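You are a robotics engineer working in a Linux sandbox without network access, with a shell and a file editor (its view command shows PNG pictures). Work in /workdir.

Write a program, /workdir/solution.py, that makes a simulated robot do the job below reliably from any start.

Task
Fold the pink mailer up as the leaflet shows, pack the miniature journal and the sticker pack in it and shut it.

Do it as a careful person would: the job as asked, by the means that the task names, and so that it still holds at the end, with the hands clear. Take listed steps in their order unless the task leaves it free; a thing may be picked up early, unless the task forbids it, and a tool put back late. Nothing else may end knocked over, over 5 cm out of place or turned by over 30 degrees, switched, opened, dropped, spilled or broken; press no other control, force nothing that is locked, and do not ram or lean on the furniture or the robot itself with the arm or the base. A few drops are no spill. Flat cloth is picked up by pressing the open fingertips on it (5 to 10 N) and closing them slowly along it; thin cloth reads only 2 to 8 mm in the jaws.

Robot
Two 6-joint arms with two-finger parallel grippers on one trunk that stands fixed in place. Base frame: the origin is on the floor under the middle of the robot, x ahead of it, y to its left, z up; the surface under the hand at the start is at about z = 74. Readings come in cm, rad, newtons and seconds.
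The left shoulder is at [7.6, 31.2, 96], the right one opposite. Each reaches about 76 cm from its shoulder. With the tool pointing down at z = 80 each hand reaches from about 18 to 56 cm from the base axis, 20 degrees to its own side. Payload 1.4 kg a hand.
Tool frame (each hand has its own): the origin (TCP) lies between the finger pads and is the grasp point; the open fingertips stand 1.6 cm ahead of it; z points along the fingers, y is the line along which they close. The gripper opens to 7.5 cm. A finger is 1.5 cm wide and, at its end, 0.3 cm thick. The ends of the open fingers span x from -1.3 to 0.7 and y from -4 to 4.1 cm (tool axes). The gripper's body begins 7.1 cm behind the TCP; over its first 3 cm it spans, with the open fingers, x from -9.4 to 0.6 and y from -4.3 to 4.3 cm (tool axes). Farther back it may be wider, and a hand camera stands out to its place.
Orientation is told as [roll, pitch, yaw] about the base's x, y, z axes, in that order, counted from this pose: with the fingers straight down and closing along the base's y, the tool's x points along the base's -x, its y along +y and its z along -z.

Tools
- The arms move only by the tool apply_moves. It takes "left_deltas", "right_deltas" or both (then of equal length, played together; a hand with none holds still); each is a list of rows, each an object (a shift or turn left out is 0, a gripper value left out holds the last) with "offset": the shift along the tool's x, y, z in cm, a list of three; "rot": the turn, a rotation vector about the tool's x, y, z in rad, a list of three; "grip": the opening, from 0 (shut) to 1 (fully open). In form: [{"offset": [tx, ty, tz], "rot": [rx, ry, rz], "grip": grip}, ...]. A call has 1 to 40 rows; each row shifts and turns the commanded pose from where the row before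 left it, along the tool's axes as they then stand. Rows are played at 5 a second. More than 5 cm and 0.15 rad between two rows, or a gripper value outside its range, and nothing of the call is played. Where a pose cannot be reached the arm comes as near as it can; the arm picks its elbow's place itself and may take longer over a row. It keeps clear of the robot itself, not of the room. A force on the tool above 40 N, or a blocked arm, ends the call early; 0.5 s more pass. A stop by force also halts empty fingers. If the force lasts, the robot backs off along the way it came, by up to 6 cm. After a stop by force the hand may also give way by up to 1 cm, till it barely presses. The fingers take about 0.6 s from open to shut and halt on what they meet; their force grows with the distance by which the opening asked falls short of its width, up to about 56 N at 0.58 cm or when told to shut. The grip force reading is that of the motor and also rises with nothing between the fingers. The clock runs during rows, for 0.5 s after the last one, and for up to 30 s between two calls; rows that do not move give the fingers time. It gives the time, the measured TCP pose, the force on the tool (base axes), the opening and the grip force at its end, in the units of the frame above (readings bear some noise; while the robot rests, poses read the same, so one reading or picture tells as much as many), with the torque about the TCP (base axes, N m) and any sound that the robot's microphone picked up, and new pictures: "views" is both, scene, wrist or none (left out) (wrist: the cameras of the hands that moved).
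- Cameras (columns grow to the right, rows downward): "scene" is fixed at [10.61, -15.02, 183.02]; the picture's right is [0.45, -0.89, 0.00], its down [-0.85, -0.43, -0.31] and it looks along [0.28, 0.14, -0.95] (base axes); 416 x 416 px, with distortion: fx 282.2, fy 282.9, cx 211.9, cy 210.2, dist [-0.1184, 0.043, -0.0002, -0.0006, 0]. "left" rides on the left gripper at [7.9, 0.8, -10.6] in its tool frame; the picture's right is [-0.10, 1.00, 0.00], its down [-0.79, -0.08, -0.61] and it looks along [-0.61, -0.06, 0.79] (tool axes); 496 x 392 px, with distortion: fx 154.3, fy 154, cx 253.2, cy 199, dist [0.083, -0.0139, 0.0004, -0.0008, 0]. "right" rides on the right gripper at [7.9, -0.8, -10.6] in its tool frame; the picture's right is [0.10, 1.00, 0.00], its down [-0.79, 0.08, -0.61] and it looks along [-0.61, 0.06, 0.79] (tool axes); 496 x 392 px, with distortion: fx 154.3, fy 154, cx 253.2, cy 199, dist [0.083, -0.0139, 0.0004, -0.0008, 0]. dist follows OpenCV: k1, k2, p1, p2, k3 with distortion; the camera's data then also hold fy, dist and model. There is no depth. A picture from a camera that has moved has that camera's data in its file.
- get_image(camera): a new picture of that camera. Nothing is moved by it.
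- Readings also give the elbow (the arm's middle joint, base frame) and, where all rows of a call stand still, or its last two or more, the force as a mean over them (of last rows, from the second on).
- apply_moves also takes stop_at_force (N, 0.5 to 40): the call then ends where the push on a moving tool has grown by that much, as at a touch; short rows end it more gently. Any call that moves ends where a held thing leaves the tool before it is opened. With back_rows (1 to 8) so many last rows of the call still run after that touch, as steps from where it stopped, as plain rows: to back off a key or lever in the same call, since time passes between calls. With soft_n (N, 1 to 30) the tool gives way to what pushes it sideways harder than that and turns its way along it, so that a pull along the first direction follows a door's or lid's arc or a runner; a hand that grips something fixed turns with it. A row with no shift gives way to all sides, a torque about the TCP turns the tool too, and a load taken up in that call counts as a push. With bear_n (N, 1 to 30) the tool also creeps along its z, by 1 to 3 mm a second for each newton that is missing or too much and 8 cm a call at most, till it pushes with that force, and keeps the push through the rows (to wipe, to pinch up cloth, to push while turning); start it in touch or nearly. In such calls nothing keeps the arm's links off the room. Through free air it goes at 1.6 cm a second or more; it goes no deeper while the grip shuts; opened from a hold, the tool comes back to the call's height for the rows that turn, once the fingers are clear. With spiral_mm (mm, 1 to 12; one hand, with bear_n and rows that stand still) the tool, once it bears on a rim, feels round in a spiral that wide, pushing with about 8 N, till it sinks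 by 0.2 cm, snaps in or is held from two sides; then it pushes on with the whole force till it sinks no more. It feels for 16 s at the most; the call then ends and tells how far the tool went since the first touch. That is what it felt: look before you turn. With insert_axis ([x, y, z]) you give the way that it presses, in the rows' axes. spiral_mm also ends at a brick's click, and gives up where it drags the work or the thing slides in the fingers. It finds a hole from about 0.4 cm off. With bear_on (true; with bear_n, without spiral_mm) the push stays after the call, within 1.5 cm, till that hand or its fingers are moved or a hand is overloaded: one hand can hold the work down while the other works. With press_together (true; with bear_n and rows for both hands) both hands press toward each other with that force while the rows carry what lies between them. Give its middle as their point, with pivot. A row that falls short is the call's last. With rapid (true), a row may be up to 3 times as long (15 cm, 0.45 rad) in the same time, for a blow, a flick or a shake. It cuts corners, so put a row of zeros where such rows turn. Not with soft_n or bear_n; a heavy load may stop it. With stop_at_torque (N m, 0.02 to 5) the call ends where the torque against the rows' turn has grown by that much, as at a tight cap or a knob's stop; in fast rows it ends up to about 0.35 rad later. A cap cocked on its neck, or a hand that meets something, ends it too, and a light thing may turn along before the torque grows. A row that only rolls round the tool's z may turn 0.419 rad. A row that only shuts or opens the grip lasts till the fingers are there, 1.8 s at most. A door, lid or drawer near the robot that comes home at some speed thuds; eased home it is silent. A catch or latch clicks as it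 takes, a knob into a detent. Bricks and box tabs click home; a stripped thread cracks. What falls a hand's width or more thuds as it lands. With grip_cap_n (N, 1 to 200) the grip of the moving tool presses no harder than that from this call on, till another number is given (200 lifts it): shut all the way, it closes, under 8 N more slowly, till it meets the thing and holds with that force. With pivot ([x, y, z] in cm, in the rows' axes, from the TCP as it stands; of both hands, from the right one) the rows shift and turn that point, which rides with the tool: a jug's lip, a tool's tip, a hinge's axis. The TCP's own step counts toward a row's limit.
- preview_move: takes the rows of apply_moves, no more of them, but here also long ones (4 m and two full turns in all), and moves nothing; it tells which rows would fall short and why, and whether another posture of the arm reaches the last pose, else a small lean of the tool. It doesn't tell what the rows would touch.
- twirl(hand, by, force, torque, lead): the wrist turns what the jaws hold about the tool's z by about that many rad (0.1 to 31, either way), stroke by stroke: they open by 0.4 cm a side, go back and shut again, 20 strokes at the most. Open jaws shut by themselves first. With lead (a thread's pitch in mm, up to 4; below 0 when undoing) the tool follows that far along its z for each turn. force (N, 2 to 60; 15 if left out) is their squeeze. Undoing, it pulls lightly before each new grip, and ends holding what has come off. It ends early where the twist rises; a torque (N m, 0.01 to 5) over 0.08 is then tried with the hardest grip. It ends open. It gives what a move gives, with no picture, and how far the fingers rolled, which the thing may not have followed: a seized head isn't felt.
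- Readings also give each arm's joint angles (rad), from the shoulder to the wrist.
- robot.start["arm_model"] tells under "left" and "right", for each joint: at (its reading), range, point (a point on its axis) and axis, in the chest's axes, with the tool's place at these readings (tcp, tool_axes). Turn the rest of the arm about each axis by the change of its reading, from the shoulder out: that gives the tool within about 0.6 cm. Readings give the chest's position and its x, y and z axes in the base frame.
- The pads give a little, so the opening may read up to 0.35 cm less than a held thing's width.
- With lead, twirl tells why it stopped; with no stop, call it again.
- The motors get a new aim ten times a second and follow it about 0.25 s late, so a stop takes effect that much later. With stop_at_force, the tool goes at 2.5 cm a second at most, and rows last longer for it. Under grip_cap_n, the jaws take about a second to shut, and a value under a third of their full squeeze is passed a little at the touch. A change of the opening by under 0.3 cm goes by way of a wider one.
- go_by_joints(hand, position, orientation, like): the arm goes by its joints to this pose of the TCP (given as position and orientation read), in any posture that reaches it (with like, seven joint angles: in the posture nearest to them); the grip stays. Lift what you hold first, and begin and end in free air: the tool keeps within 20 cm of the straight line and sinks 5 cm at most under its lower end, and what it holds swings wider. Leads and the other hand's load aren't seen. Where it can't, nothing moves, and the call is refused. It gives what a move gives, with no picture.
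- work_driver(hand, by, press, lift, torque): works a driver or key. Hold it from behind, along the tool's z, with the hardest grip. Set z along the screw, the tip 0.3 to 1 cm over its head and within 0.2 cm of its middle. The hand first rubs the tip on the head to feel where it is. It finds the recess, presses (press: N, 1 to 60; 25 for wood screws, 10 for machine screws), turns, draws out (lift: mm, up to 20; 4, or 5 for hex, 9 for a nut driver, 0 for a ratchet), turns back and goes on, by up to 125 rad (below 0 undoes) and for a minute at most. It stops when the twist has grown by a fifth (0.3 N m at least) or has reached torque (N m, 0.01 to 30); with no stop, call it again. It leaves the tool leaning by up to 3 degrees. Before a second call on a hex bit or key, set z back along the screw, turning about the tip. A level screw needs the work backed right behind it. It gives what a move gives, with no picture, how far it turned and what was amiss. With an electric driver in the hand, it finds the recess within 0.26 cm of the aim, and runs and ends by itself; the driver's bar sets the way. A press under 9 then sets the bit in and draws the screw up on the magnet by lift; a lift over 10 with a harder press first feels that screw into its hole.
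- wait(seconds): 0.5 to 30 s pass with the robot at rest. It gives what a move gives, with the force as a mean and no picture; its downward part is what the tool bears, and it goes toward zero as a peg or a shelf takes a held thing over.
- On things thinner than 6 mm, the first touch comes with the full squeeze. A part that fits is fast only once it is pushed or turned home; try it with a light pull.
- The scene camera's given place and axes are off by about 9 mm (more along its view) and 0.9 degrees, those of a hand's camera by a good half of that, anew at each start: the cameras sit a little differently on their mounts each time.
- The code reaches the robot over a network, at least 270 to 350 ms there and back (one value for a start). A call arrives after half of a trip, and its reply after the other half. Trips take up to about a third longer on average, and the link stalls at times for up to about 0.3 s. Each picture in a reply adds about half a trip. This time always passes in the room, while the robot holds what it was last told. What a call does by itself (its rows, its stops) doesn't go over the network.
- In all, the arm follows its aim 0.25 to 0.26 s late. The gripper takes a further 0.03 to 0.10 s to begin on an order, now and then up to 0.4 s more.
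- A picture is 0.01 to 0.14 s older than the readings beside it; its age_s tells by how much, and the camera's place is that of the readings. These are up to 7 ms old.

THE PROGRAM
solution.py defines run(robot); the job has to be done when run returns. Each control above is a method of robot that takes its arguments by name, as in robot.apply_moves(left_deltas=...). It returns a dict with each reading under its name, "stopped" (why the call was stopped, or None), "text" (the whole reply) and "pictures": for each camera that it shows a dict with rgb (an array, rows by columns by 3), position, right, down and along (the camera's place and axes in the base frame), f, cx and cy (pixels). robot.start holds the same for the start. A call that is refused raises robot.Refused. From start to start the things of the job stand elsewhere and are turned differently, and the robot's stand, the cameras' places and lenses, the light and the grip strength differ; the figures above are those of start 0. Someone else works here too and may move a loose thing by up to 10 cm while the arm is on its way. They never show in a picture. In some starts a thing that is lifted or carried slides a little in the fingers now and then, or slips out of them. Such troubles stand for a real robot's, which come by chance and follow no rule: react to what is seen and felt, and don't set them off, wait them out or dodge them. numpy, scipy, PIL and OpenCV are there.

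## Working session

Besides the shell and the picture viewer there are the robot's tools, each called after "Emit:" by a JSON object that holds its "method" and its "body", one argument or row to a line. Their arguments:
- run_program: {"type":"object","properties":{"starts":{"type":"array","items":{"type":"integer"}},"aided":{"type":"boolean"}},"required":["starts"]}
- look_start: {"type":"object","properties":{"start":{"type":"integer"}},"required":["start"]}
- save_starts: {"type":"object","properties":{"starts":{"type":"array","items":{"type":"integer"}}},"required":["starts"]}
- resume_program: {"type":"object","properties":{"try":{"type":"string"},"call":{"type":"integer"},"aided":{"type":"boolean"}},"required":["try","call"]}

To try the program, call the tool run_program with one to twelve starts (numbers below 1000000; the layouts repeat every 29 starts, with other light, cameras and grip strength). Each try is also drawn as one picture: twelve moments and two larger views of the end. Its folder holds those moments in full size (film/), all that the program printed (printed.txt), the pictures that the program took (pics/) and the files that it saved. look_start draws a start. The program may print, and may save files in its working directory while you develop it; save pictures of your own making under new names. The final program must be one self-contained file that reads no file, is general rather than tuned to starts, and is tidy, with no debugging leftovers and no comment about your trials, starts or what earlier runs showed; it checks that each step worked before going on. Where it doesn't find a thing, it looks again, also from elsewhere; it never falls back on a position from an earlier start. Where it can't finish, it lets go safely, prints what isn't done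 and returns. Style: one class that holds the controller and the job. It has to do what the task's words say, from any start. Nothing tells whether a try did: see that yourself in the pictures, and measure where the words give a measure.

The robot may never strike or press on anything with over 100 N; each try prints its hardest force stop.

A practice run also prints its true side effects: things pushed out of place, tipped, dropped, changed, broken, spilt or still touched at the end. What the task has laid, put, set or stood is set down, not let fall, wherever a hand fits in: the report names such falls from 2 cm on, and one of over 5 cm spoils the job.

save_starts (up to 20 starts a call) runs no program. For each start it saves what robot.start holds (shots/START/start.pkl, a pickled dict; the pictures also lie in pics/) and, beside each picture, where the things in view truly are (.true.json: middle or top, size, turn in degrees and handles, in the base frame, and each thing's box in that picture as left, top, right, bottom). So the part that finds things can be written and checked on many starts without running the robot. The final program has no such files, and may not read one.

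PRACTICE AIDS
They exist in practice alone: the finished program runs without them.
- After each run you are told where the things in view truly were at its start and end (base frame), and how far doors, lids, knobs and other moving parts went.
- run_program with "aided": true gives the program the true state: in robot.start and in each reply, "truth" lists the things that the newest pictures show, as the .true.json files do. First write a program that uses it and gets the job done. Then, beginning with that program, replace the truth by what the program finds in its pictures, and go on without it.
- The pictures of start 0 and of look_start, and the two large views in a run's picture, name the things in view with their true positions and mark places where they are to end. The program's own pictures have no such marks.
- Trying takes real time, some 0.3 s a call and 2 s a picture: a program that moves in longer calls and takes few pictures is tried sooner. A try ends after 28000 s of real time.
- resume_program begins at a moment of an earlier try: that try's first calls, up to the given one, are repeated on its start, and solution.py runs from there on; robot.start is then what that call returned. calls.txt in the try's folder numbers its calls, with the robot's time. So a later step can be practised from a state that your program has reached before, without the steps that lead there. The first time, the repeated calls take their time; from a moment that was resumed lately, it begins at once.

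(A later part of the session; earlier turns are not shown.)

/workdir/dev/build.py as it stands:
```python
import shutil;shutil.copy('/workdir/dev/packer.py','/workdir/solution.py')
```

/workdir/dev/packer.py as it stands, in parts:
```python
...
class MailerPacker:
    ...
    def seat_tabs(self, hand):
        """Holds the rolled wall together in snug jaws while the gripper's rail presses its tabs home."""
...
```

Emit:
{"method": "run_program", "body": {
  "starts": [114,120,121,122,123,124,125,126,127,128],
  "aided": true
}}

```text
start 114: the program ran to its end; ended at 1000 s after 424 calls; force stops 0; side effects: mailer right inner is still touched; picture: runs/105_start114/film.png
truly, at the start (base frame, cm): pink mailer middle [43.8, -5.7, 74.1], turned -54.0 degrees; miniature journal middle [37.8, 27.7, 74.9], turned 101.0 degrees; pink mailer inside top [44.2, -5.5, 74.3], turned -54.0 degrees; sticker pack middle [37.1, -34.4, 74.8], turned 58.0 degrees; pink mailer left inner wall middle [32.4, 9.9, 74.1], turned to 0.0 degrees (shut 90.0, open 0.0); pink mailer left wall top middle [34.3, 7.3, 74.1], turned to 0.0 degrees (shut 90.0, open 0.0); pink mailer left front ear middle [29.6, -1.1, 74.1], turned to -0.0 degrees (shut 90.0, open 0.0); pink mailer left outer wall middle [36.3, 4.6, 74.1], turned to -0.0 degrees (shut 90.0, open 0.0); pink mailer left back ear middle [43.7, 9.2, 74.1], turned to 0.0 degrees (shut 90.0, open 0.0); pink mailer front wall middle [36.7, -10.9, 74.1], turned to 0.0 degrees (shut 90.0, open 0.0); pink mailer back wall middle [51.0, -0.5, 74.1], turned to -0.0 degrees (shut 90.0, open 0.0); pink mailer left lid wing middle [51.7, 13.5, 74.1], turned to 0.0 degrees (shut 90.0, open 0.0); pink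 mailer lid middle [58.0, 4.6, 74.1], turned to -0.0 degrees (shut 90.0, open 0.0); pink mailer right front ear middle [43.9, -20.6, 74.1], turned to -0.0 degrees (shut 90.0, open 0.0); pink mailer right outer wall middle [51.4, -16.0, 74.1], turned to -0.0 degrees (shut 90.0, open 0.0); pink mailer right back ear middle [58.0, -10.3, 74.1], turned to 0.0 degrees (shut 90.0, open 0.0)
truly, at the end (base frame, cm): pink mailer middle [27.5, 10.5, 83.9], turned -131.0 degrees; miniature journal middle [43.5, 44.4, 74.9], turned 91.0 degrees; sticker pack middle [44.5, -41.5, 74.8], turned 91.0 degrees; pink mailer left front ear middle [36.2, 17.4, 84.9], turned to 80.1 degrees (shut 90.0, open 0.0); pink mailer left outer wall middle [36.3, 18.6, 80.0], turned to 26.1 degrees (shut 90.0, open 0.0); pink mailer left wall top middle [39.3, 19.8, 79.4], turned to 12.1 degrees (shut 90.0, open 0.0); pink mailer front wall middle [29.8, 11.7, 90.5], turned to 80.3 degrees (shut 90.0, open 0.0); pink mailer left inner wall middle [41.8, 18.1, 80.3], turned to 55.5 degrees (shut 90.0, open 0.0); pink mailer left back ear middle [36.1, 13.2, 77.8], turned to 94.4 degrees (shut 90.0, open 0.0); pink mailer right lid wing middle [29.6, -7.7, 81.8], turned to 0.3 degrees (shut 90.0, open 0.0); pink mailer right front ear middle [22.2, 3.2, 94.6], turned to -0.2 degrees (shut 90.0, open 0.0); pink mailer right inner wall middle [15.9, -3.4, 90.6], turned to 1.4 degrees (shut 90.0, open 0.0); pink mailer back wall middle [29.8, 5.9, 78.5], turned to 70.4 degrees (shut 90.0, open 0.0); pink mailer right back ear middle [22.2, -2.6, 82.6], turned to -0.5 degrees (shut 90.0, open 0.0); pink mailer right outer wall middle [19.7, 1.4, 88.3], turned to 1.7 degrees (shut 90.0, open 0.0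); pink mailer right wall top middle [17.7, -1.0, 89.5], turned to 1.5 degrees (shut 90.0, open 0.0)
truly, parts that move: pink mailer left inner wall turns from 90 (shut) to 0 (open) degrees: 0 at the start, 0 to 121.6 on the way, 55.5 at the end; pink mailer left wall top turns from 90 (shut) to 0 (open) degrees: 0 at the start, -8.4 to 73.1 on the way, 12.1 at the end; pink mailer left front ear turns from 90 (shut) to 0 (open) degrees: -0 at the start, -11.7 to 138 on the way, 80.1 at the end; pink mailer left outer wall turns from 90 (shut) to 0 (open) degrees: -0 at the start, -0.3 to 91.3 on the way, 26.1 at the end; pink mailer left back ear turns from 90 (shut) to 0 (open) degrees: 0 at the start, -10.4 to 161.3 on the way, 94.4 at the end; pink mailer front wall turns from 90 (shut) to 0 (open) degrees: 0 at the start, 0 to 140.4 on the way, 80.3 at the end; pink mailer back wall turns from 90 (shut) to 0 (open) degrees: -0 at the start, -0.3 to 110.5 on the way, 70.4 at the end; pink mailer left lid wing turns from 90 (shut) to 0 (open) degrees: 0 at the start, 0 to 28.2 on the way, 10.3 at the end
Trouble: the left wall's tabs did not click home.
Trouble: the left wall's tabs did not click home.
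Trouble: the mailer does not look as it should.
Trouble: the mailer does not look as it should.

start 120: the program ran to its end; ended at 1207 s after 489 calls; force stops 0; side effects: none; picture: runs/105_start120/film.png
truly, at the start (base frame, cm): pink mailer middle [38.5, -7.6, 74.1], turned -89.0 degrees; miniature journal middle [32.6, 30.4, 74.9], turned 143.0 degrees; pink mailer inside top [38.9, -7.6, 74.3], turned -89.0 degrees; sticker pack middle [36.0, -39.8, 74.8], turned 162.0 degrees; pink mailer left front ear middle [29.6, 4.4, 74.1], turned to -0.0 degrees (shut 90.0, open 0.0); pink mailer right outer wall middle [38.6, -20.4, 74.1], turned to -0.0 degrees (shut 90.0, open 0.0); pink mailer right front ear middle [29.9, -19.8, 74.1], turned to -0.0 degrees (shut 90.0, open 0.0); pink mailer right wall top middle [38.6, -23.7, 74.1], turned to 0.0 degrees (shut 90.0, open 0.0); pink mailer right inner wall middle [38.7, -26.9, 74.1], turned to 0.0 degrees (shut 90.0, open 0.0); pink mailer front wall middle [29.6, -7.7, 74.1], turned to 0.0 degrees (shut 90.0, open 0.0); pink mailer left outer wall middle [38.3, 5.2, 74.1], turned to -0.0 degrees (shut 90.0, open 0.0); pink mailer left wall top middle [38.3, 8.5, 74.1], turned to 0.0 degrees (shut 90.0, open 0.0); pink mailer right back ear middle [47.3, -19.6, 74.1], turned to 0.0 degrees (shut 90.0, open 0.0); pink mailer left inner wall middle [38.2, 11.7, 74.1], turned to 0.0 degrees (shut 90.0, open 0.0); pink mailer back wall middle [47.3, -7.5, 74.1], turned to -0.0 degrees (shut 90.0, open 0.0); pink mailer left back ear middle [47.0, 4.6, 74.1], turned to 0.0 degrees (shut 90.0, open 0.0)
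truly, at the end (base frame, cm): pink mailer middle [37.0, -1.0, 74.1], turned -91.0 degrees; pink mailer right wall top middle [36.9, -10.5, 80.0], turned to 91.1 degrees (shut 90.0, open 0.0); pink mailer left wall top middle [37.2, 8.5, 80.0], turned to 90.5 degrees (shut 90.0, open 0.0); pink mailer right outer wall middle [36.9, -10.8, 77.1], turned to 89.5 degrees (shut 90.0, open 0.0); pink mailer left outer wall middle [37.2, 8.9, 77.1], turned to 89.5 degrees (shut 90.0, open 0.0); pink mailer right inner wall middle [36.9, -10.1, 77.1], turned to 88.2 degrees (shut 90.0, open 0.0); pink mailer left inner wall middle [37.2, 8.2, 77.1], turned to 88.8 degrees (shut 90.0, open 0.0); pink mailer left lid wing middle [37.2, 7.5, 77.6], turned to 94.7 degrees (shut 90.0, open 0.0)
truly, parts that move: pink mailer left front ear turns from 90 (shut) to 0 (open) degrees: -0 at the start, -13.3 to 139.2 on the way, 89.5 at the end; pink mailer right outer wall turns from 90 (shut) to 0 (open) degrees: -0 at the start, -0.1 to 90.5 on the way, 89.5 at the end; pink mailer right front ear turns from 90 (shut) to 0 (open) degrees: -0 at the start, -13.3 to 139 on the way, 89.5 at the end; pink mailer right wall top turns from 90 (shut) to 0 (open) degrees: 0 at the start, 0 to 91.6 on the way, 91.1 at the end; pink mailer right inner wall turns from 90 (shut) to 0 (open) degrees: 0 at the start, 0 to 109.1 on the way, 88.2 at the end; pink mailer front wall turns from 90 (shut) to 0 (open) degrees: 0 at the start, 0 to 141.2 on the way, 89 at the end; pink mailer left outer wall turns from 90 (shut) to 0 (open) degrees: -0 at the start, -0 to 90.4 on the way, 89.5 at the end; pink mailer left wall top turns from 90 (shut) to 0 (open) degrees: 0 at the start, 0 to 97.5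 on the way, 90.5 at the end
Trouble: a move ended early (stopped in row 2 (right hand): the held thing left the tool; the commanded pose is now the measured one).

start 121: the program ran to its end; ended at 1244 s after 500 calls; force stops 0; side effects: none; picture: runs/105_start121/film.png
truly, at the start (base frame, cm): pink mailer middle [46.8, 11.4, 74.1], turned -126.0 degrees; miniature journal middle [48.4, 36.7, 74.9], turned 79.0 degrees; pink mailer inside top [47.2, 11.2, 74.3], turned -126.0 degrees; sticker pack middle [68.3, -16.5, 74.8], turned 175.0 degrees; pink mailer left front ear middle [46.8, 26.3, 74.1], turned to -0.0 degrees (shut 90.0, open 0.0)
truly, at the end (base frame, cm): pink mailer left wall top middle [37.9, 9.7, 80.0], turned to 90.7 degrees (shut 90.0, open 0.0); pink mailer right wall top middle [38.6, -9.3, 80.0], turned to 90.7 degrees (shut 90.0, open 0.0); pink mailer left outer wall middle [37.9, 10.1, 77.1], turned to 89.5 degrees (shut 90.0, open 0.0); pink mailer left lid wing middle [37.9, 8.9, 77.6], turned to 90.8 degrees (shut 90.0, open 0.0); pink mailer right outer wall middle [38.6, -9.6, 77.1], turned to 89.5 degrees (shut 90.0, open 0.0); pink mailer right inner wall middle [38.6, -8.9, 77.1], turned to 88.6 degrees (shut 90.0, open 0.0)
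truly, parts that move: pink mailer left front ear turns from 90 (shut) to 0 (open) degrees: -0 at the start, -11.4 to 140.6 on the way, 89.5 at the end; pink mailer front wall turns from 90 (shut) to 0 (open) degrees: 0 at the start, -0.2 to 140.3 on the way, 89.1 at the end; pink mailer left outer wall turns from 90 (shut) to 0 (open) degrees: -0 at the start, -0.4 to 90.4 on the way, 89.5 at the end; pink mailer left wall top turns from 90 (shut) to 0 (open) degrees: 0 at the start, 0 to 92.3 on the way, 90.7 at the end; pink mailer left inner wall turns from 90 (shut) to 0 (open) degrees: 0 at the start, 0 to 110.8 on the way, 88.6 at the end; pink mailer right front ear turns from 90 (shut) to 0 (open) degrees: -0 at the start, -11.4 to 139 on the way, 89.5 at the end; pink mailer right inner wall turns from 90 (shut) to 0 (open) degrees: 0 at the start, 0 to 111.6 on the way, 88.6 at the end; pink mailer right wall top turns from 90 (shut) to 0 (open) degrees: 0 at the start, 0 to 92.2 on the way, 90.7 at the end

start 122: the program ran to its end; ended at 1191 s after 481 calls; force stops 0; side effects: none; picture: runs/105_start122/film.png
truly, at the start (base frame, cm): pink mailer middle [43.9, 9.0, 74.1], turned -65.0 degrees; miniature journal middle [36.8, 37.6, 74.9], turned 145.0 degrees; pink mailer inside top [44.3, 9.2, 74.3], turned -65.0 degrees; sticker pack middle [56.2, -26.7, 74.8], turned 17.0 degrees; pink mailer left front ear middle [30.9, 16.4, 74.1], turned to -0.0 degrees (shut 90.0, open 0.0); pink mailer left outer wall middle [38.6, 20.6, 74.1], turned to -0.0 degrees (shut 90.0, open 0.0); pink mailer left wall top middle [37.2, 23.6, 74.1], turned to 0.0 degrees (shut 90.0, open 0.0); pink mailer left inner wall middle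 [35.9, 26.6, 74.1], turned to 0.0 degrees (shut 90.0, open 0.0); pink mailer front wall middle [35.9, 5.3, 74.1], turned to 0.0 degrees (shut 90.0, open 0.0); pink mailer left back ear middle [46.8, 23.6, 74.1], turned to 0.0 degrees (shut 90.0, open 0.0); pink mailer back wall middle [52.0, 12.7, 74.1], turned to -0.0 degrees (shut 90.0, open 0.0); pink mailer right front ear middle [41.0, -5.6, 74.1], turned to -0.0 degrees (shut 90.0, open 0.0); pink mailer right outer wall middle [49.2, -2.6, 74.1], turned to -0.0 degrees (shut 90.0, open 0.0); pink mailer left lid wing middle [55.4, 26.2, 74.1], turned to 0.0 degrees (shut 90.0, open 0.0); leaflet middle [72.2, -38.7, 87.3], turned -88.0 degrees; pink mailer right wall top middle [50.6, -5.6, 74.1], turned to 0.0 degrees (shut 90.0, open 0.0)
truly, at the end (base frame, cm): pink mailer left wall top middle [38.2, 9.9, 80.1], turned to 90.0 degrees (shut 90.0, open 0.0); pink mailer right wall top middle [38.9, -9.1, 80.1], turned to 89.8 degrees (shut 90.0, open 0.0); pink mailer left outer wall middle [38.2, 10.3, 77.1], turned to 89.5 degrees (shut 90.0, open 0.0); pink mailer right outer wall middle [38.9, -9.4, 77.1], turned to 89.5 degrees (shut 90.0, open 0.0); pink mailer right inner wall middle [38.9, -8.7, 77.2], turned to 89.5 degrees (shut 90.0, open 0.0); pink mailer left lid wing middle [38.3, 9.0, 77.6], turned to 92.3 degrees (shut 90.0, open 0.0)
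truly, parts that move: pink mailer left front ear turns from 90 (shut) to 0 (open) degrees: -0 at the start, -12.4 to 138.9 on the way, 89.5 at the end; pink mailer left outer wall turns from 90 (shut) to 0 (open) degrees: -0 at the start, -0.1 to 90.5 on the way, 89.5 at the end; pink mailer left wall top turns from 90 (shut) to 0 (open) degrees: 0 at the start, 0 to 91.6 on the way, 90 at the end; pink mailer left inner wall turns from 90 (shut) to 0 (open) degrees: 0 at the start, 0 to 112.5 on the way, 89.3 at the end; pink mailer front wall turns from 90 (shut) to 0 (open) degrees: 0 at the start, 0 to 140.7 on the way, 89.1 at the end; pink mailer left back ear turns from 90 (shut) to 0 (open) degrees: 0 at the start, -10.7 to 160.3 on the way, 89.5 at the end; pink mailer back wall turns from 90 (shut) to 0 (open) degrees: -0 at the start, -0.8 to 112.3 on the way, 91.3 at the end; pink mailer right front ear turns from 90 (shut) to 0 (open) degrees: -0 at the start, -12.4 to 139.6 on the way, 89.5 at the end

start 123: the program ran to its end; ended at 1283 s after 499 calls; force stops 0; side effects: none; picture: runs/105_start123/film.png
truly, at the start (base frame, cm): pink mailer middle [50.9, 7.6, 74.1], turned 8.0 degrees; miniature journal middle [36.3, 47.4, 74.9], turned 131.0 degrees; pink mailer inside top [50.8, 8.0, 74.3], turned 8.0 degrees; sticker pack middle [39.8, -9.8, 74.8], turned 88.0 degrees; pink mailer left lid wing middle [37.6, 23.5, 74.1], turned to 0.0 degrees (shut 90.0, open 0.0); pink mailer left back ear middle [37.7, 14.5, 74.1], turned to 0.0 degrees (shut 90.0, open 0.0); pink mailer tuck flap middle [47.1, 33.2, 74.1], turned to -0.0 degrees (shut 90.0, open 0.0); pink mailer lid middle [48.3, 25.0, 74.1], turned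 to -0.0 degrees (shut 90.0, open 0.0); pink mailer left inner wall middle [31.8, 4.8, 74.1], turned to 0.0 degrees (shut 90.0, open 0.0); pink mailer left wall top middle [35.0, 5.3, 74.1], turned to 0.0 degrees (shut 90.0, open 0.0); pink mailer back wall middle [49.6, 16.4, 74.1], turned to -0.0 degrees (shut 90.0, open 0.0); pink mailer left outer wall middle [38.2, 5.7, 74.1], turned to -0.0 degrees (shut 90.0, open 0.0); pink mailer right lid wing middle [59.1, 26.7, 74.1], turned to 0.0 degrees (shut 90.0, open 0.0); pink mailer left front ear middle [40.2, -2.8, 74.1], turned to -0.0 degrees (shut 90.0, open 0.0); leaflet middle [69.6, -27.2, 87.3], turned -83.0 degrees; pink mailer right back ear middle [61.6, 18.0, 74.1], turned to 0.0 degrees (shut 90.0, open 0.0)
truly, at the end (base frame, cm): pink mailer left wall top middle [37.1, 9.6, 80.1], turned to 90.1 degrees (shut 90.0, open 0.0); pink mailer right wall top middle [37.3, -9.4, 80.1], turned to 89.9 degrees (shut 90.0, open 0.0); pink mailer left outer wall middle [37.1, 10.0, 77.1], turned to 89.5 degrees (shut 90.0, open 0.0); pink mailer left inner wall middle [37.1, 9.2, 77.1], turned to 89.2 degrees (shut 90.0, open 0.0); pink mailer right outer wall middle [37.3, -9.7, 77.1], turned to 89.5 degrees (shut 90.0, open 0.0); pink mailer left lid wing middle [37.1, 8.6, 77.7], turned to 96.0 degrees (shut 90.0, open 0.0); pink mailer right inner wall middle [37.3, -9.0, 77.2], turned to 89.4 degrees (shut 90.0, open 0.0)
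truly, parts that move: pink mailer left lid wing turns from 90 (shut) to 0 (open) degrees: 0 at the start, 0 to 162.6 on the way, 96 at the end; pink mailer left back ear turns from 90 (shut) to 0 (open) degrees: 0 at the start, -10.8 to 153.8 on the way, 89.5 at the end; pink mailer tuck flap turns from 90 (shut) to 0 (open) degrees: -0 at the start, -0 to 128.5 on the way, 88.6 at the end; pink mailer lid turns from 90 (shut) to 0 (open) degrees: -0 at the start, -15.6 to 91 on the way, 91 at the end; pink mailer left inner wall turns from 90 (shut) to 0 (open) degrees: 0 at the start, -0.6 to 109.9 on the way, 89.2 at the end; pink mailer left wall top turns from 90 (shut) to 0 (open) degrees: 0 at the start, 0 to 97.8 on the way, 90.1 at the end; pink mailer back wall turns from 90 (shut) to 0 (open) degrees: -0 at the start, -0.3 to 110.5 on the way, 91.3 at the end; pink mailer left outer wall turns from 90 (shut) to 0 (open) degrees: -0 at the start, -0 to 90.4 on the way, 89.5 at the end

start 124: the program ran to its end; ended at 1180 s after 484 calls; force stops 0; side effects: none; picture: runs/105_start124/film.png
truly, at the start (base frame, cm): pink mailer middle [42.9, -7.2, 74.1], turned 56.0 degrees; miniature journal middle [36.4, 22.6, 74.9], turned 67.0 degrees; pink mailer inside top [42.6, -7.0, 74.3], turned 56.0 degrees; sticker pack middle [34.2, -37.6, 74.8], turned 1.0 degrees; pink mailer left inner wall middle [32.3, -23.3, 74.1], turned to 0.0 degrees (shut 90.0, open 0.0); pink mailer lid middle [28.3, 2.5, 74.1], turned to -0.0 degrees (shut 90.0, open 0.0); pink mailer left wall top middle [34.0, -20.6, 74.1], turned to 0.0 degrees (shut 90.0, open 0.0); pink mailer tuck flap middle [21.4, 7.1, 74.1], turned to -0.0 degrees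 (shut 90.0, open 0.0); pink mailer left outer wall middle [35.9, -17.9, 74.1], turned to -0.0 degrees (shut 90.0, open 0.0); pink mailer right lid wing middle [34.2, 11.6, 74.1], turned to 0.0 degrees (shut 90.0, open 0.0); pink mailer back wall middle [35.5, -2.3, 74.1], turned to -0.0 degrees (shut 90.0, open 0.0); pink mailer left back ear middle [29.0, -12.5, 74.1], turned to 0.0 degrees (shut 90.0, open 0.0); pink mailer left lid wing middle [22.2, -6.5, 74.1], turned to 0.0 degrees (shut 90.0, open 0.0); pink mailer left front ear middle [43.5, -22.1, 74.1], turned to -0.0 degrees (shut 90.0, open 0.0); pink mailer right back ear middle [42.4, 7.7, 74.1], turned to 0.0 degrees (shut 90.0, open 0.0); pink mailer front wall middle [50.3, -12.1, 74.1], turned to 0.0 degrees (shut 90.0, open 0.0)
truly, at the end (base frame, cm): pink mailer left wall top middle [38.1, 8.7, 80.0], turned to 90.8 degrees (shut 90.0, open 0.0); pink mailer right wall top middle [38.0, -10.3, 80.0], turned to 90.6 degrees (shut 90.0, open 0.0); pink mailer left outer wall middle [38.1, 9.0, 77.1], turned to 89.5 degrees (shut 90.0, open 0.0); pink mailer right outer wall middle [38.0, -10.7, 77.1], turned to 89.5 degrees (shut 90.0, open 0.0); pink mailer left inner wall middle [38.1, 8.3, 77.1], turned to 88.5 degrees (shut 90.0, open 0.0); pink mailer left lid wing middle [38.1, 7.7, 77.6], turned to 94.0 degrees (shut 90.0, open 0.0); pink mailer right inner wall middle [38.0, -10.0, 77.1], turned to 88.7 degrees (shut 90.0, open 0.0)
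truly, parts that move: pink mailer left inner wall turns from 90 (shut) to 0 (open) degrees: 0 at the start, 0 to 109.1 on the way, 88.5 at the end; pink mailer lid turns from 90 (shut) to 0 (open) degrees: -0 at the start, -16.8 to 91 on the way, 91 at the end; pink mailer left wall top turns from 90 (shut) to 0 (open) degrees: 0 at the start, 0 to 95.5 on the way, 90.8 at the end; pink mailer tuck flap turns from 90 (shut) to 0 (open) degrees: -0 at the start, -0 to 116.2 on the way, 88.6 at the end; pink mailer left outer wall turns from 90 (shut) to 0 (open) degrees: -0 at the start, -0 to 90.4 on the way, 89.5 at the end; pink mailer right lid wing turns from 90 (shut) to 0 (open) degrees: 0 at the start, 0 to 167.2 on the way, 98.6 at the end; pink mailer back wall turns from 90 (shut) to 0 (open) degrees: -0 at the start, -0.5 to 112.8 on the way, 91.3 at the end; pink mailer left back ear turns from 90 (shut) to 0 (open) degrees: 0 at the start, -10.8 to 156.2 on the way, 89.5 at the end

start 125: the program ran to its end; ended at 1216 s after 487 calls; force stops 0; side effects: none; picture: runs/105_start125/film.png
truly, at the start (base frame, cm): pink mailer middle [48.7, -9.7, 74.1], turned -124.0 degrees; miniature journal middle [43.1, 18.1, 74.9], turned 102.0 degrees; pink mailer inside top [49.0, -9.9, 74.3], turned -124.0 degrees; sticker pack middle [43.5, -37.1, 74.8], turned -142.0 degrees; pink mailer right inner wall middle [37.9, -25.7, 74.1], turned to 0.0 degrees (shut 90.0, open 0.0); pink mailer right wall top middle [39.7, -23.0, 74.1], turned to 0.0 degrees (shut 90.0, open 0.0); pink mailer right back ear middle [49.1, -24.6, 74.1], turned to 0.0 degrees (shut 90.0, open 0.0); pink mailer right outer wall middle [41.5, -20.3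, 74.1], turned to -0.0 degrees (shut 90.0, open 0.0)
truly, at the end (base frame, cm): pink mailer right wall top middle [39.7, -8.9, 80.1], turned to 89.2 degrees (shut 90.0, open 0.0); pink mailer left wall top middle [39.3, 10.2, 80.1], turned to 88.8 degrees (shut 90.0, open 0.0); pink mailer right outer wall middle [39.7, -9.2, 77.1], turned to 89.5 degrees (shut 90.0, open 0.0); pink mailer left outer wall middle [39.3, 10.5, 77.1], turned to 89.5 degrees (shut 90.0, open 0.0); pink mailer right inner wall middle [39.6, -8.5, 77.2], turned to 90.2 degrees (shut 90.0, open 0.0); pink mailer left inner wall middle [39.3, 9.8, 77.2], turned to 90.5 degrees (shut 90.0, open 0.0); pink mailer left lid wing middle [39.3, 9.2, 77.6], turned to 92.5 degrees (shut 90.0, open 0.0)
truly, parts that move: pink mailer right inner wall turns from 90 (shut) to 0 (open) degrees: 0 at the start, 0 to 112 on the way, 90.2 at the end; pink mailer right wall top turns from 90 (shut) to 0 (open) degrees: 0 at the start, 0 to 90.7 on the way, 89.2 at the end; pink mailer right back ear turns from 90 (shut) to 0 (open) degrees: 0 at the start, -9.2 to 166.1 on the way, 89.6 at the end; pink mailer right outer wall turns from 90 (shut) to 0 (open) degrees: -0 at the start, -0.1 to 90.5 on the way, 89.5 at the end; pink mailer right front ear turns from 90 (shut) to 0 (open) degrees: -0 at the start, -14.1 to 138.4 on the way, 89.5 at the end; pink mailer right lid wing turns from 90 (shut) to 0 (open) degrees: 0 at the start, 0 to 163.5 on the way, 96.4 at the end; pink mailer front wall turns from 90 (shut) to 0 (open) degrees: 0 at the start, -0.1 to 141.5 on the way, 89 at the end; pink mailer back wall turns from 90 (shut) to 0 (open) degrees: -0 at the start, -0.6 to 111.4 on the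 way, 91.3 at the end

start 126: the program ran to its end; ended at 1322 s after 541 calls; force stops 0; side effects: none; picture: runs/105_start126/film.png
truly, at the start (base frame, cm): pink mailer middle [34.6, 4.3, 74.1], turned -87.0 degrees; miniature journal middle [27.8, 41.3, 74.9], turned 121.0 degrees; pink mailer inside top [35.0, 4.3, 74.3], turned -87.0 degrees; sticker pack middle [43.5, -25.1, 74.8], turned -48.0 degrees; pink mailer left inner wall middle [33.7, 23.5, 74.1], turned to 0.0 degrees (shut 90.0, open 0.0); pink mailer left wall top middle [33.9, 20.3, 74.1], turned to 0.0 degrees (shut 90.0, open 0.0); pink mailer left outer wall middle [34.0, 17.0, 74.1], turned to -0.0 degrees (shut 90.0, open 0.0); pink mailer left front ear middle [25.4, 15.9, 74.1], turned to -0.0 degrees (shut 90.0, open 0.0); pink mailer right front ear middle [26.5, -8.3, 74.1], turned to -0.0 degrees (shut 90.0, open 0.0); pink mailer left back ear middle [42.8, 16.8, 74.1], turned to 0.0 degrees (shut 90.0, open 0.0); pink mailer right outer wall middle [35.3, -8.5, 74.1], turned to -0.0 degrees (shut 90.0, open 0.0); pink mailer right wall top middle [35.4, -11.8, 74.1], turned to 0.0 degrees (shut 90.0, open 0.0); pink mailer right inner wall middle [35.6, -15.0, 74.1], turned to 0.0 degrees (shut 90.0, open 0.0); pink mailer front wall middle [25.8, 3.8, 74.1], turned to 0.0 degrees (shut 90.0, open 0.0); pink mailer left lid wing middle [51.8, 15.9, 74.1], turned to 0.0 degrees (shut 90.0, open 0.0); pink mailer right back ear middle [43.9, -7.4, 74.1], turned to 0.0 degrees (shut 90.0, open 0.0)
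truly, at the end (base frame, cm): pink mailer left wall top middle [38.7, 10.6, 80.1], turned to 88.8 degrees (shut 90.0, open 0.0); pink mailer right wall top middle [39.7, -8.4, 80.1], turned to 88.1 degrees (shut 90.0, open 0.0); pink mailer left outer wall middle [38.6, 10.9, 77.1], turned to 89.5 degrees (shut 90.0, open 0.0); pink mailer right outer wall middle [39.7, -8.7, 77.1], turned to 89.5 degrees (shut 90.0, open 0.0); pink mailer right inner wall middle [39.7, -8.0, 77.2], turned to 91.2 degrees (shut 90.0, open 0.0); pink mailer left lid wing middle [38.7, 9.4, 77.7], turned to 99.7 degrees (shut 90.0, open 0.0)
truly, parts that move: pink mailer left inner wall turns from 90 (shut) to 0 (open) degrees: 0 at the start, 0 to 117.3 on the way, 90.5 at the end; pink mailer left wall top turns from 90 (shut) to 0 (open) degrees: 0 at the start, 0 to 90 on the way, 88.8 at the end; pink mailer left outer wall turns from 90 (shut) to 0 (open) degrees: -0 at the start, -0.1 to 90.4 on the way, 89.5 at the end; pink mailer left front ear turns from 90 (shut) to 0 (open) degrees: -0 at the start, -13.7 to 137.6 on the way, 89.5 at the end; pink mailer right front ear turns from 90 (shut) to 0 (open) degrees: -0 at the start, -13.7 to 139.4 on the way, 89.5 at the end; pink mailer left back ear turns from 90 (shut) to 0 (open) degrees: 0 at the start, -10.4 to 158.4 on the way, 89.5 at the end; pink mailer right outer wall turns from 90 (shut) to 0 (open) degrees: -0 at the start, -0.1 to 90.5 on the way, 89.5 at the end; pink mailer right wall top turns from 90 (shut) to 0 (open) degrees: 0 at the start, 0 to 90.6 on the way, 88.1 at the end

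start 127: the program ran to its end; ended at 1119 s after 460 calls; force stops 0; side effects: none; picture: runs/105_start127/film.png
truly, at the start (base frame, cm): pink mailer middle [45.0, -7.3, 74.1], turned -102.0 degrees; miniature journal middle [50.0, 31.7, 74.9], turned 38.0 degrees; pink mailer inside top [45.4, -7.4, 74.3], turned -102.0 degrees; sticker pack middle [60.8, -34.4, 74.8], turned 35.0 degrees; pink mailer left front ear middle [39.1, 6.4, 74.1], turned to -0.0 degrees (shut 90.0, open 0.0); pink mailer front wall middle [36.4, -5.4, 74.1], turned to 0.0 degrees (shut 90.0, open 0.0); pink mailer left outer wall middle [47.7, 5.2, 74.1], turned to -0.0 degrees (shut 90.0, open 0.0); pink mailer left wall top middle [48.4, 8.4, 74.1], turned to 0.0 degrees (shut 90.0, open 0.0); pink mailer left inner wall middle [49.1, 11.5, 74.1], turned to 0.0 degrees (shut 90.0, open 0.0); pink mailer left back ear middle [56.1, 2.6, 74.1], turned to 0.0 degrees (shut 90.0, open 0.0); pink mailer right front ear middle [33.8, -17.3, 74.1], turned to -0.0 degrees (shut 90.0, open 0.0); pink mailer back wall middle [53.6, -9.2, 74.1], turned to -0.0 degrees (shut 90.0, open 0.0); pink mailer right inner wall middle [40.8, -26.2, 74.1], turned to 0.0 degrees (shut 90.0, open 0.0); pink mailer right outer wall middle [42.2, -19.8, 74.1], turned to -0.0 degrees (shut 90.0, open 0.0); pink mailer right wall top middle [41.5, -23.0, 74.1], turned to 0.0 degrees (shut 90.0, open 0.0); pink mailer left lid wing middle [64.6, -0.5, 74.1], turned to 0.0 degrees (shut 90.0, open 0.0)
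truly, at the end (base frame, cm): pink mailer middle [37.6, 0.2, 74.1], turned -89.0 degrees; pink mailer right wall top middle [37.8, -9.3, 80.1], turned to 90.3 degrees (shut 90.0, open 0.0); pink mailer left wall top middle [37.4, 9.7, 80.1], turned to 89.7 degrees (shut 90.0, open 0.0); pink mailer right outer wall middle [37.8, -9.7, 77.1], turned to 89.5 degrees (shut 90.0, open 0.0); pink mailer left outer wall middle [37.4, 10.0, 77.1], turned to 89.5 degrees (shut 90.0, open 0.0); pink mailer right inner wall middle [37.8, -9.0, 77.1], turned to 89.0 degrees (shut 90.0, open 0.0); pink mailer left inner wall middle [37.4, 9.3, 77.2], turned to 89.6 degrees (shut 90.0, open 0.0); pink mailer left lid wing middle [37.4, 8.7, 77.6], turned to 94.6 degrees (shut 90.0, open 0.0)
truly, parts that move: pink mailer left front ear turns from 90 (shut) to 0 (open) degrees: -0 at the start, -15.3 to 138.3 on the way, 89.5 at the end; pink mailer front wall turns from 90 (shut) to 0 (open) degrees: 0 at the start, 0 to 142.1 on the way, 89 at the end; pink mailer left outer wall turns from 90 (shut) to 0 (open) degrees: -0 at the start, -0.3 to 90.4 on the way, 89.5 at the end; pink mailer left wall top turns from 90 (shut) to 0 (open) degrees: 0 at the start, 0 to 91.2 on the way, 89.7 at the end; pink mailer left inner wall turns from 90 (shut) to 0 (open) degrees: 0 at the start, 0 to 114 on the way, 89.6 at the end; pink mailer left back ear turns from 90 (shut) to 0 (open) degrees: 0 at the start, -10.6 to 160.6 on the way, 89.5 at the end; pink mailer right front ear turns from 90 (shut) to 0 (open) degrees: -0 at the start, -15.3 to 138.8 on the way, 89.5 at the end; pink mailer back wall turns from 90 (shut) to 0 (open) degrees: -0 at the start, -1 to 110.9 on the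 way, 91.3 at the end

start 128: the program ran to its end; ended at 1368 s after 559 calls; force stops 0; side effects: none; picture: runs/105_start128/film.png
truly, at the start (base frame, cm): pink mailer middle [40.7, 9.8, 74.1], turned -76.0 degrees; miniature journal middle [52.6, 38.5, 74.9], turned 105.0 degrees; pink mailer inside top [41.1, 9.8, 74.3], turned -76.0 degrees; sticker pack middle [46.0, -18.4, 74.8], turned 0.0 degrees; pink mailer right front ear middle [35.1, -4.1, 74.1], turned to -0.0 degrees (shut 90.0, open 0.0); pink mailer front wall middle [32.1, 7.7, 74.1], turned to 0.0 degrees (shut 90.0, open 0.0); pink mailer right outer wall middle [43.7, -2.7, 74.1], turned to -0.0 degrees (shut 90.0, open 0.0); pink mailer right wall top middle [44.5, -5.9, 74.1], turned to 0.0 degrees (shut 90.0, open 0.0); pink mailer right inner wall middle [45.2, -9.0, 74.1], turned to 0.0 degrees (shut 90.0, open 0.0); pink mailer left front ear middle [29.3, 19.5, 74.1], turned to -0.0 degrees (shut 90.0, open 0.0); pink mailer right back ear middle [52.0, 0.0, 74.1], turned to 0.0 degrees (shut 90.0, open 0.0); pink mailer back wall middle [49.3, 11.8, 74.1], turned to -0.0 degrees (shut 90.0, open 0.0); pink mailer left inner wall middle [36.1, 28.5, 74.1], turned to 0.0 degrees (shut 90.0, open 0.0); pink mailer left outer wall middle [37.7, 22.2, 74.1], turned to -0.0 degrees (shut 90.0, open 0.0); pink mailer left wall top middle [36.9, 25.4, 74.1], turned to 0.0 degrees (shut 90.0, open 0.0); pink mailer left back ear middle [46.3, 23.6, 74.1], turned to 0.0 degrees (shut 90.0, open 0.0)
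truly, at the end (base frame, cm): pink mailer right wall top middle [37.7, -9.8, 80.1], turned to 90.4 degrees (shut 90.0, open 0.0); pink mailer left wall top middle [37.3, 9.3, 80.0], turned to 90.7 degrees (shut 90.0, open 0.0); pink mailer right outer wall middle [37.7, -10.1, 77.1], turned to 89.5 degrees (shut 90.0, open 0.0); pink mailer left outer wall middle [37.2, 9.6, 77.1], turned to 89.5 degrees (shut 90.0, open 0.0); pink mailer right inner wall middle [37.7, -9.4, 77.1], turned to 88.9 degrees (shut 90.0, open 0.0); pink mailer left lid wing middle [37.3, 8.2, 77.7], turned to 95.9 degrees (shut 90.0, open 0.0)
truly, parts that move: pink mailer right front ear turns from 90 (shut) to 0 (open) degrees: -0 at the start, -12.9 to 139.2 on the way, 89.5 at the end; pink mailer front wall turns from 90 (shut) to 0 (open) degrees: 0 at the start, -0.1 to 141 on the way, 89.1 at the end; pink mailer right outer wall turns from 90 (shut) to 0 (open) degrees: -0 at the start, -0.1 to 90.5 on the way, 89.5 at the end; pink mailer right wall top turns from 90 (shut) to 0 (open) degrees: 0 at the start, 0 to 92.9 on the way, 90.4 at the end; pink mailer right inner wall turns from 90 (shut) to 0 (open) degrees: 0 at the start, 0 to 111.2 on the way, 88.9 at the end; pink mailer left front ear turns from 90 (shut) to 0 (open) degrees: -0 at the start, -12.9 to 138.8 on the way, 89.5 at the end; pink mailer right back ear turns from 90 (shut) to 0 (open) degrees: 0 at the start, -10.4 to 165.3 on the way, 89.6 at the end; pink mailer back wall turns from 90 (shut) to 0 (open) degrees: -0 at the start, -0.4 to 111.7 on the way, 91.3 at the end
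Trouble: the blank's edge could not be lifted off the table.
```

```bash
cd /workdir; python3 dev/build.py; for d in runs/105_*; do echo $d $(grep -c "seat_tabs.* L(" $d/log.txt) $(grep -c "seat_tabs.* R(" $d/log.txt) $(tail -12 $d/log.txt | grep "track" | tail -1 | grep -o " B=[0-9]*~[0-9] lid=[0-9]*~[0-9]"); done; dev/Z 140
```

```text
runs/105_start114 84 0
runs/105_start120 6 8 B=92~0 lid=85~0
runs/105_start121 6 16 B=92~0 lid=85~0
runs/105_start122 6 16 B=92~0 lid=85~0
runs/105_start123 6 16 B=92~0 lid=85~0
runs/105_start124 6 6 B=92~0 lid=85~0
runs/105_start125 6 11 B=92~0 lid=85~0
runs/105_start126 41 6 B=91~0 lid=85~1
runs/105_start127 6 6 B=92~0 lid=85~0
runs/105_start128 6 16 B=92~0 lid=85~0
== 105_start114
[292] TROUBLE the left wall's tabs did not click home ['build_side:607', 'seat_tabs:744']
[401] TROUBLE the mailer does not look as it should ['build_side:591', 'inspect:90', 'inspect:1078']
[422] EXC AssertionError('lockL') ['exp:3', 'go:64']
== 105_start120
[291] TROUBLE row 2 (right hand): the held thing left the tool ['build_side:607', 'seat_tabs:729']
[487] CK shut t 1197.3 M(37.0 -1.0 0.1 -91.0 0.0) J(38.1 2.5 1.2 83.0 0.0) P(37.9 -4.5 1.1 -87.0 0.0)
== 105_start121
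[498] CK shut t 1234.8 M(38.2 0.2 0.1 -88.0 0.0) J(39.5 3.9 1.2 87.0 0.0) P(39.7 -3.3 1.1 -86.0 0.0)
== 105_start122
[71] NEAREST line_tracks:1251 right (41.8 -42.1 82.0) (-0.11 1.09 0.95 1.48 1.87 -0.57) 0
[479] CK shut t 1181.9 M(38.6 0.4 0.1 -88.0 0.0) J(39.6 3.8 1.2 88.0 0.0) P(39.0 -3.1 1.1 -86.0 0.0) B=91 lid=91
== 105_start123
[497] CK shut t 1272.5 M(37.2 0.1 0.1 -89.0 0.0) J(38.2 3.7 1.2 86.0 0.0) P(37.6 -3.2 1.1 91.0 0.0)
== 105_start124
[482] CK shut t 1170.2 M(38.1 -0.8 0.1 -90.0 0.0) J(39.0 2.3 1.2 86.0 0.0) P(38.2 -4.6 1.1 91.0 0.0) B=91 lid=91
== 105_start125
[485] CK shut t 1206.8 M(39.5 0.6 0.1 -89.0 0.0) J(40.7 4.2 1.2 89.0 0.0) P(40.2 -2.8 1.1 -87.0 0.0) B=91 lid=91
== 105_start126
[539] CK shut t 1312.2 M(39.2 1.1 0.1 -87.0 0.0) J(40.2 4.7 1.2 91.0 0.0) P(39.5 -2.3 1.1 -86.0 0.0) B=91 lid=91
== 105_start127
[458] CK shut t 1109.8 M(37.6 0.2 0.1 -89.0 0.0) J(39.0 3.6 1.2 86.0 0.0) P(38.7 -3.2 1.1 93.0 0.0)
== 105_start128
[196] TROUBLE the blank's edge could not be lifted off the table ['start_walls:444', 'pinch_side:466']
[557] CK shut t 1358.5 M(37.5 -0.3 0.1 -89.0 0.0) J(38.9 3.3 1.2 88.0 0.0) P(38.0 -3.6 1.1 -87.0 0.0)
```

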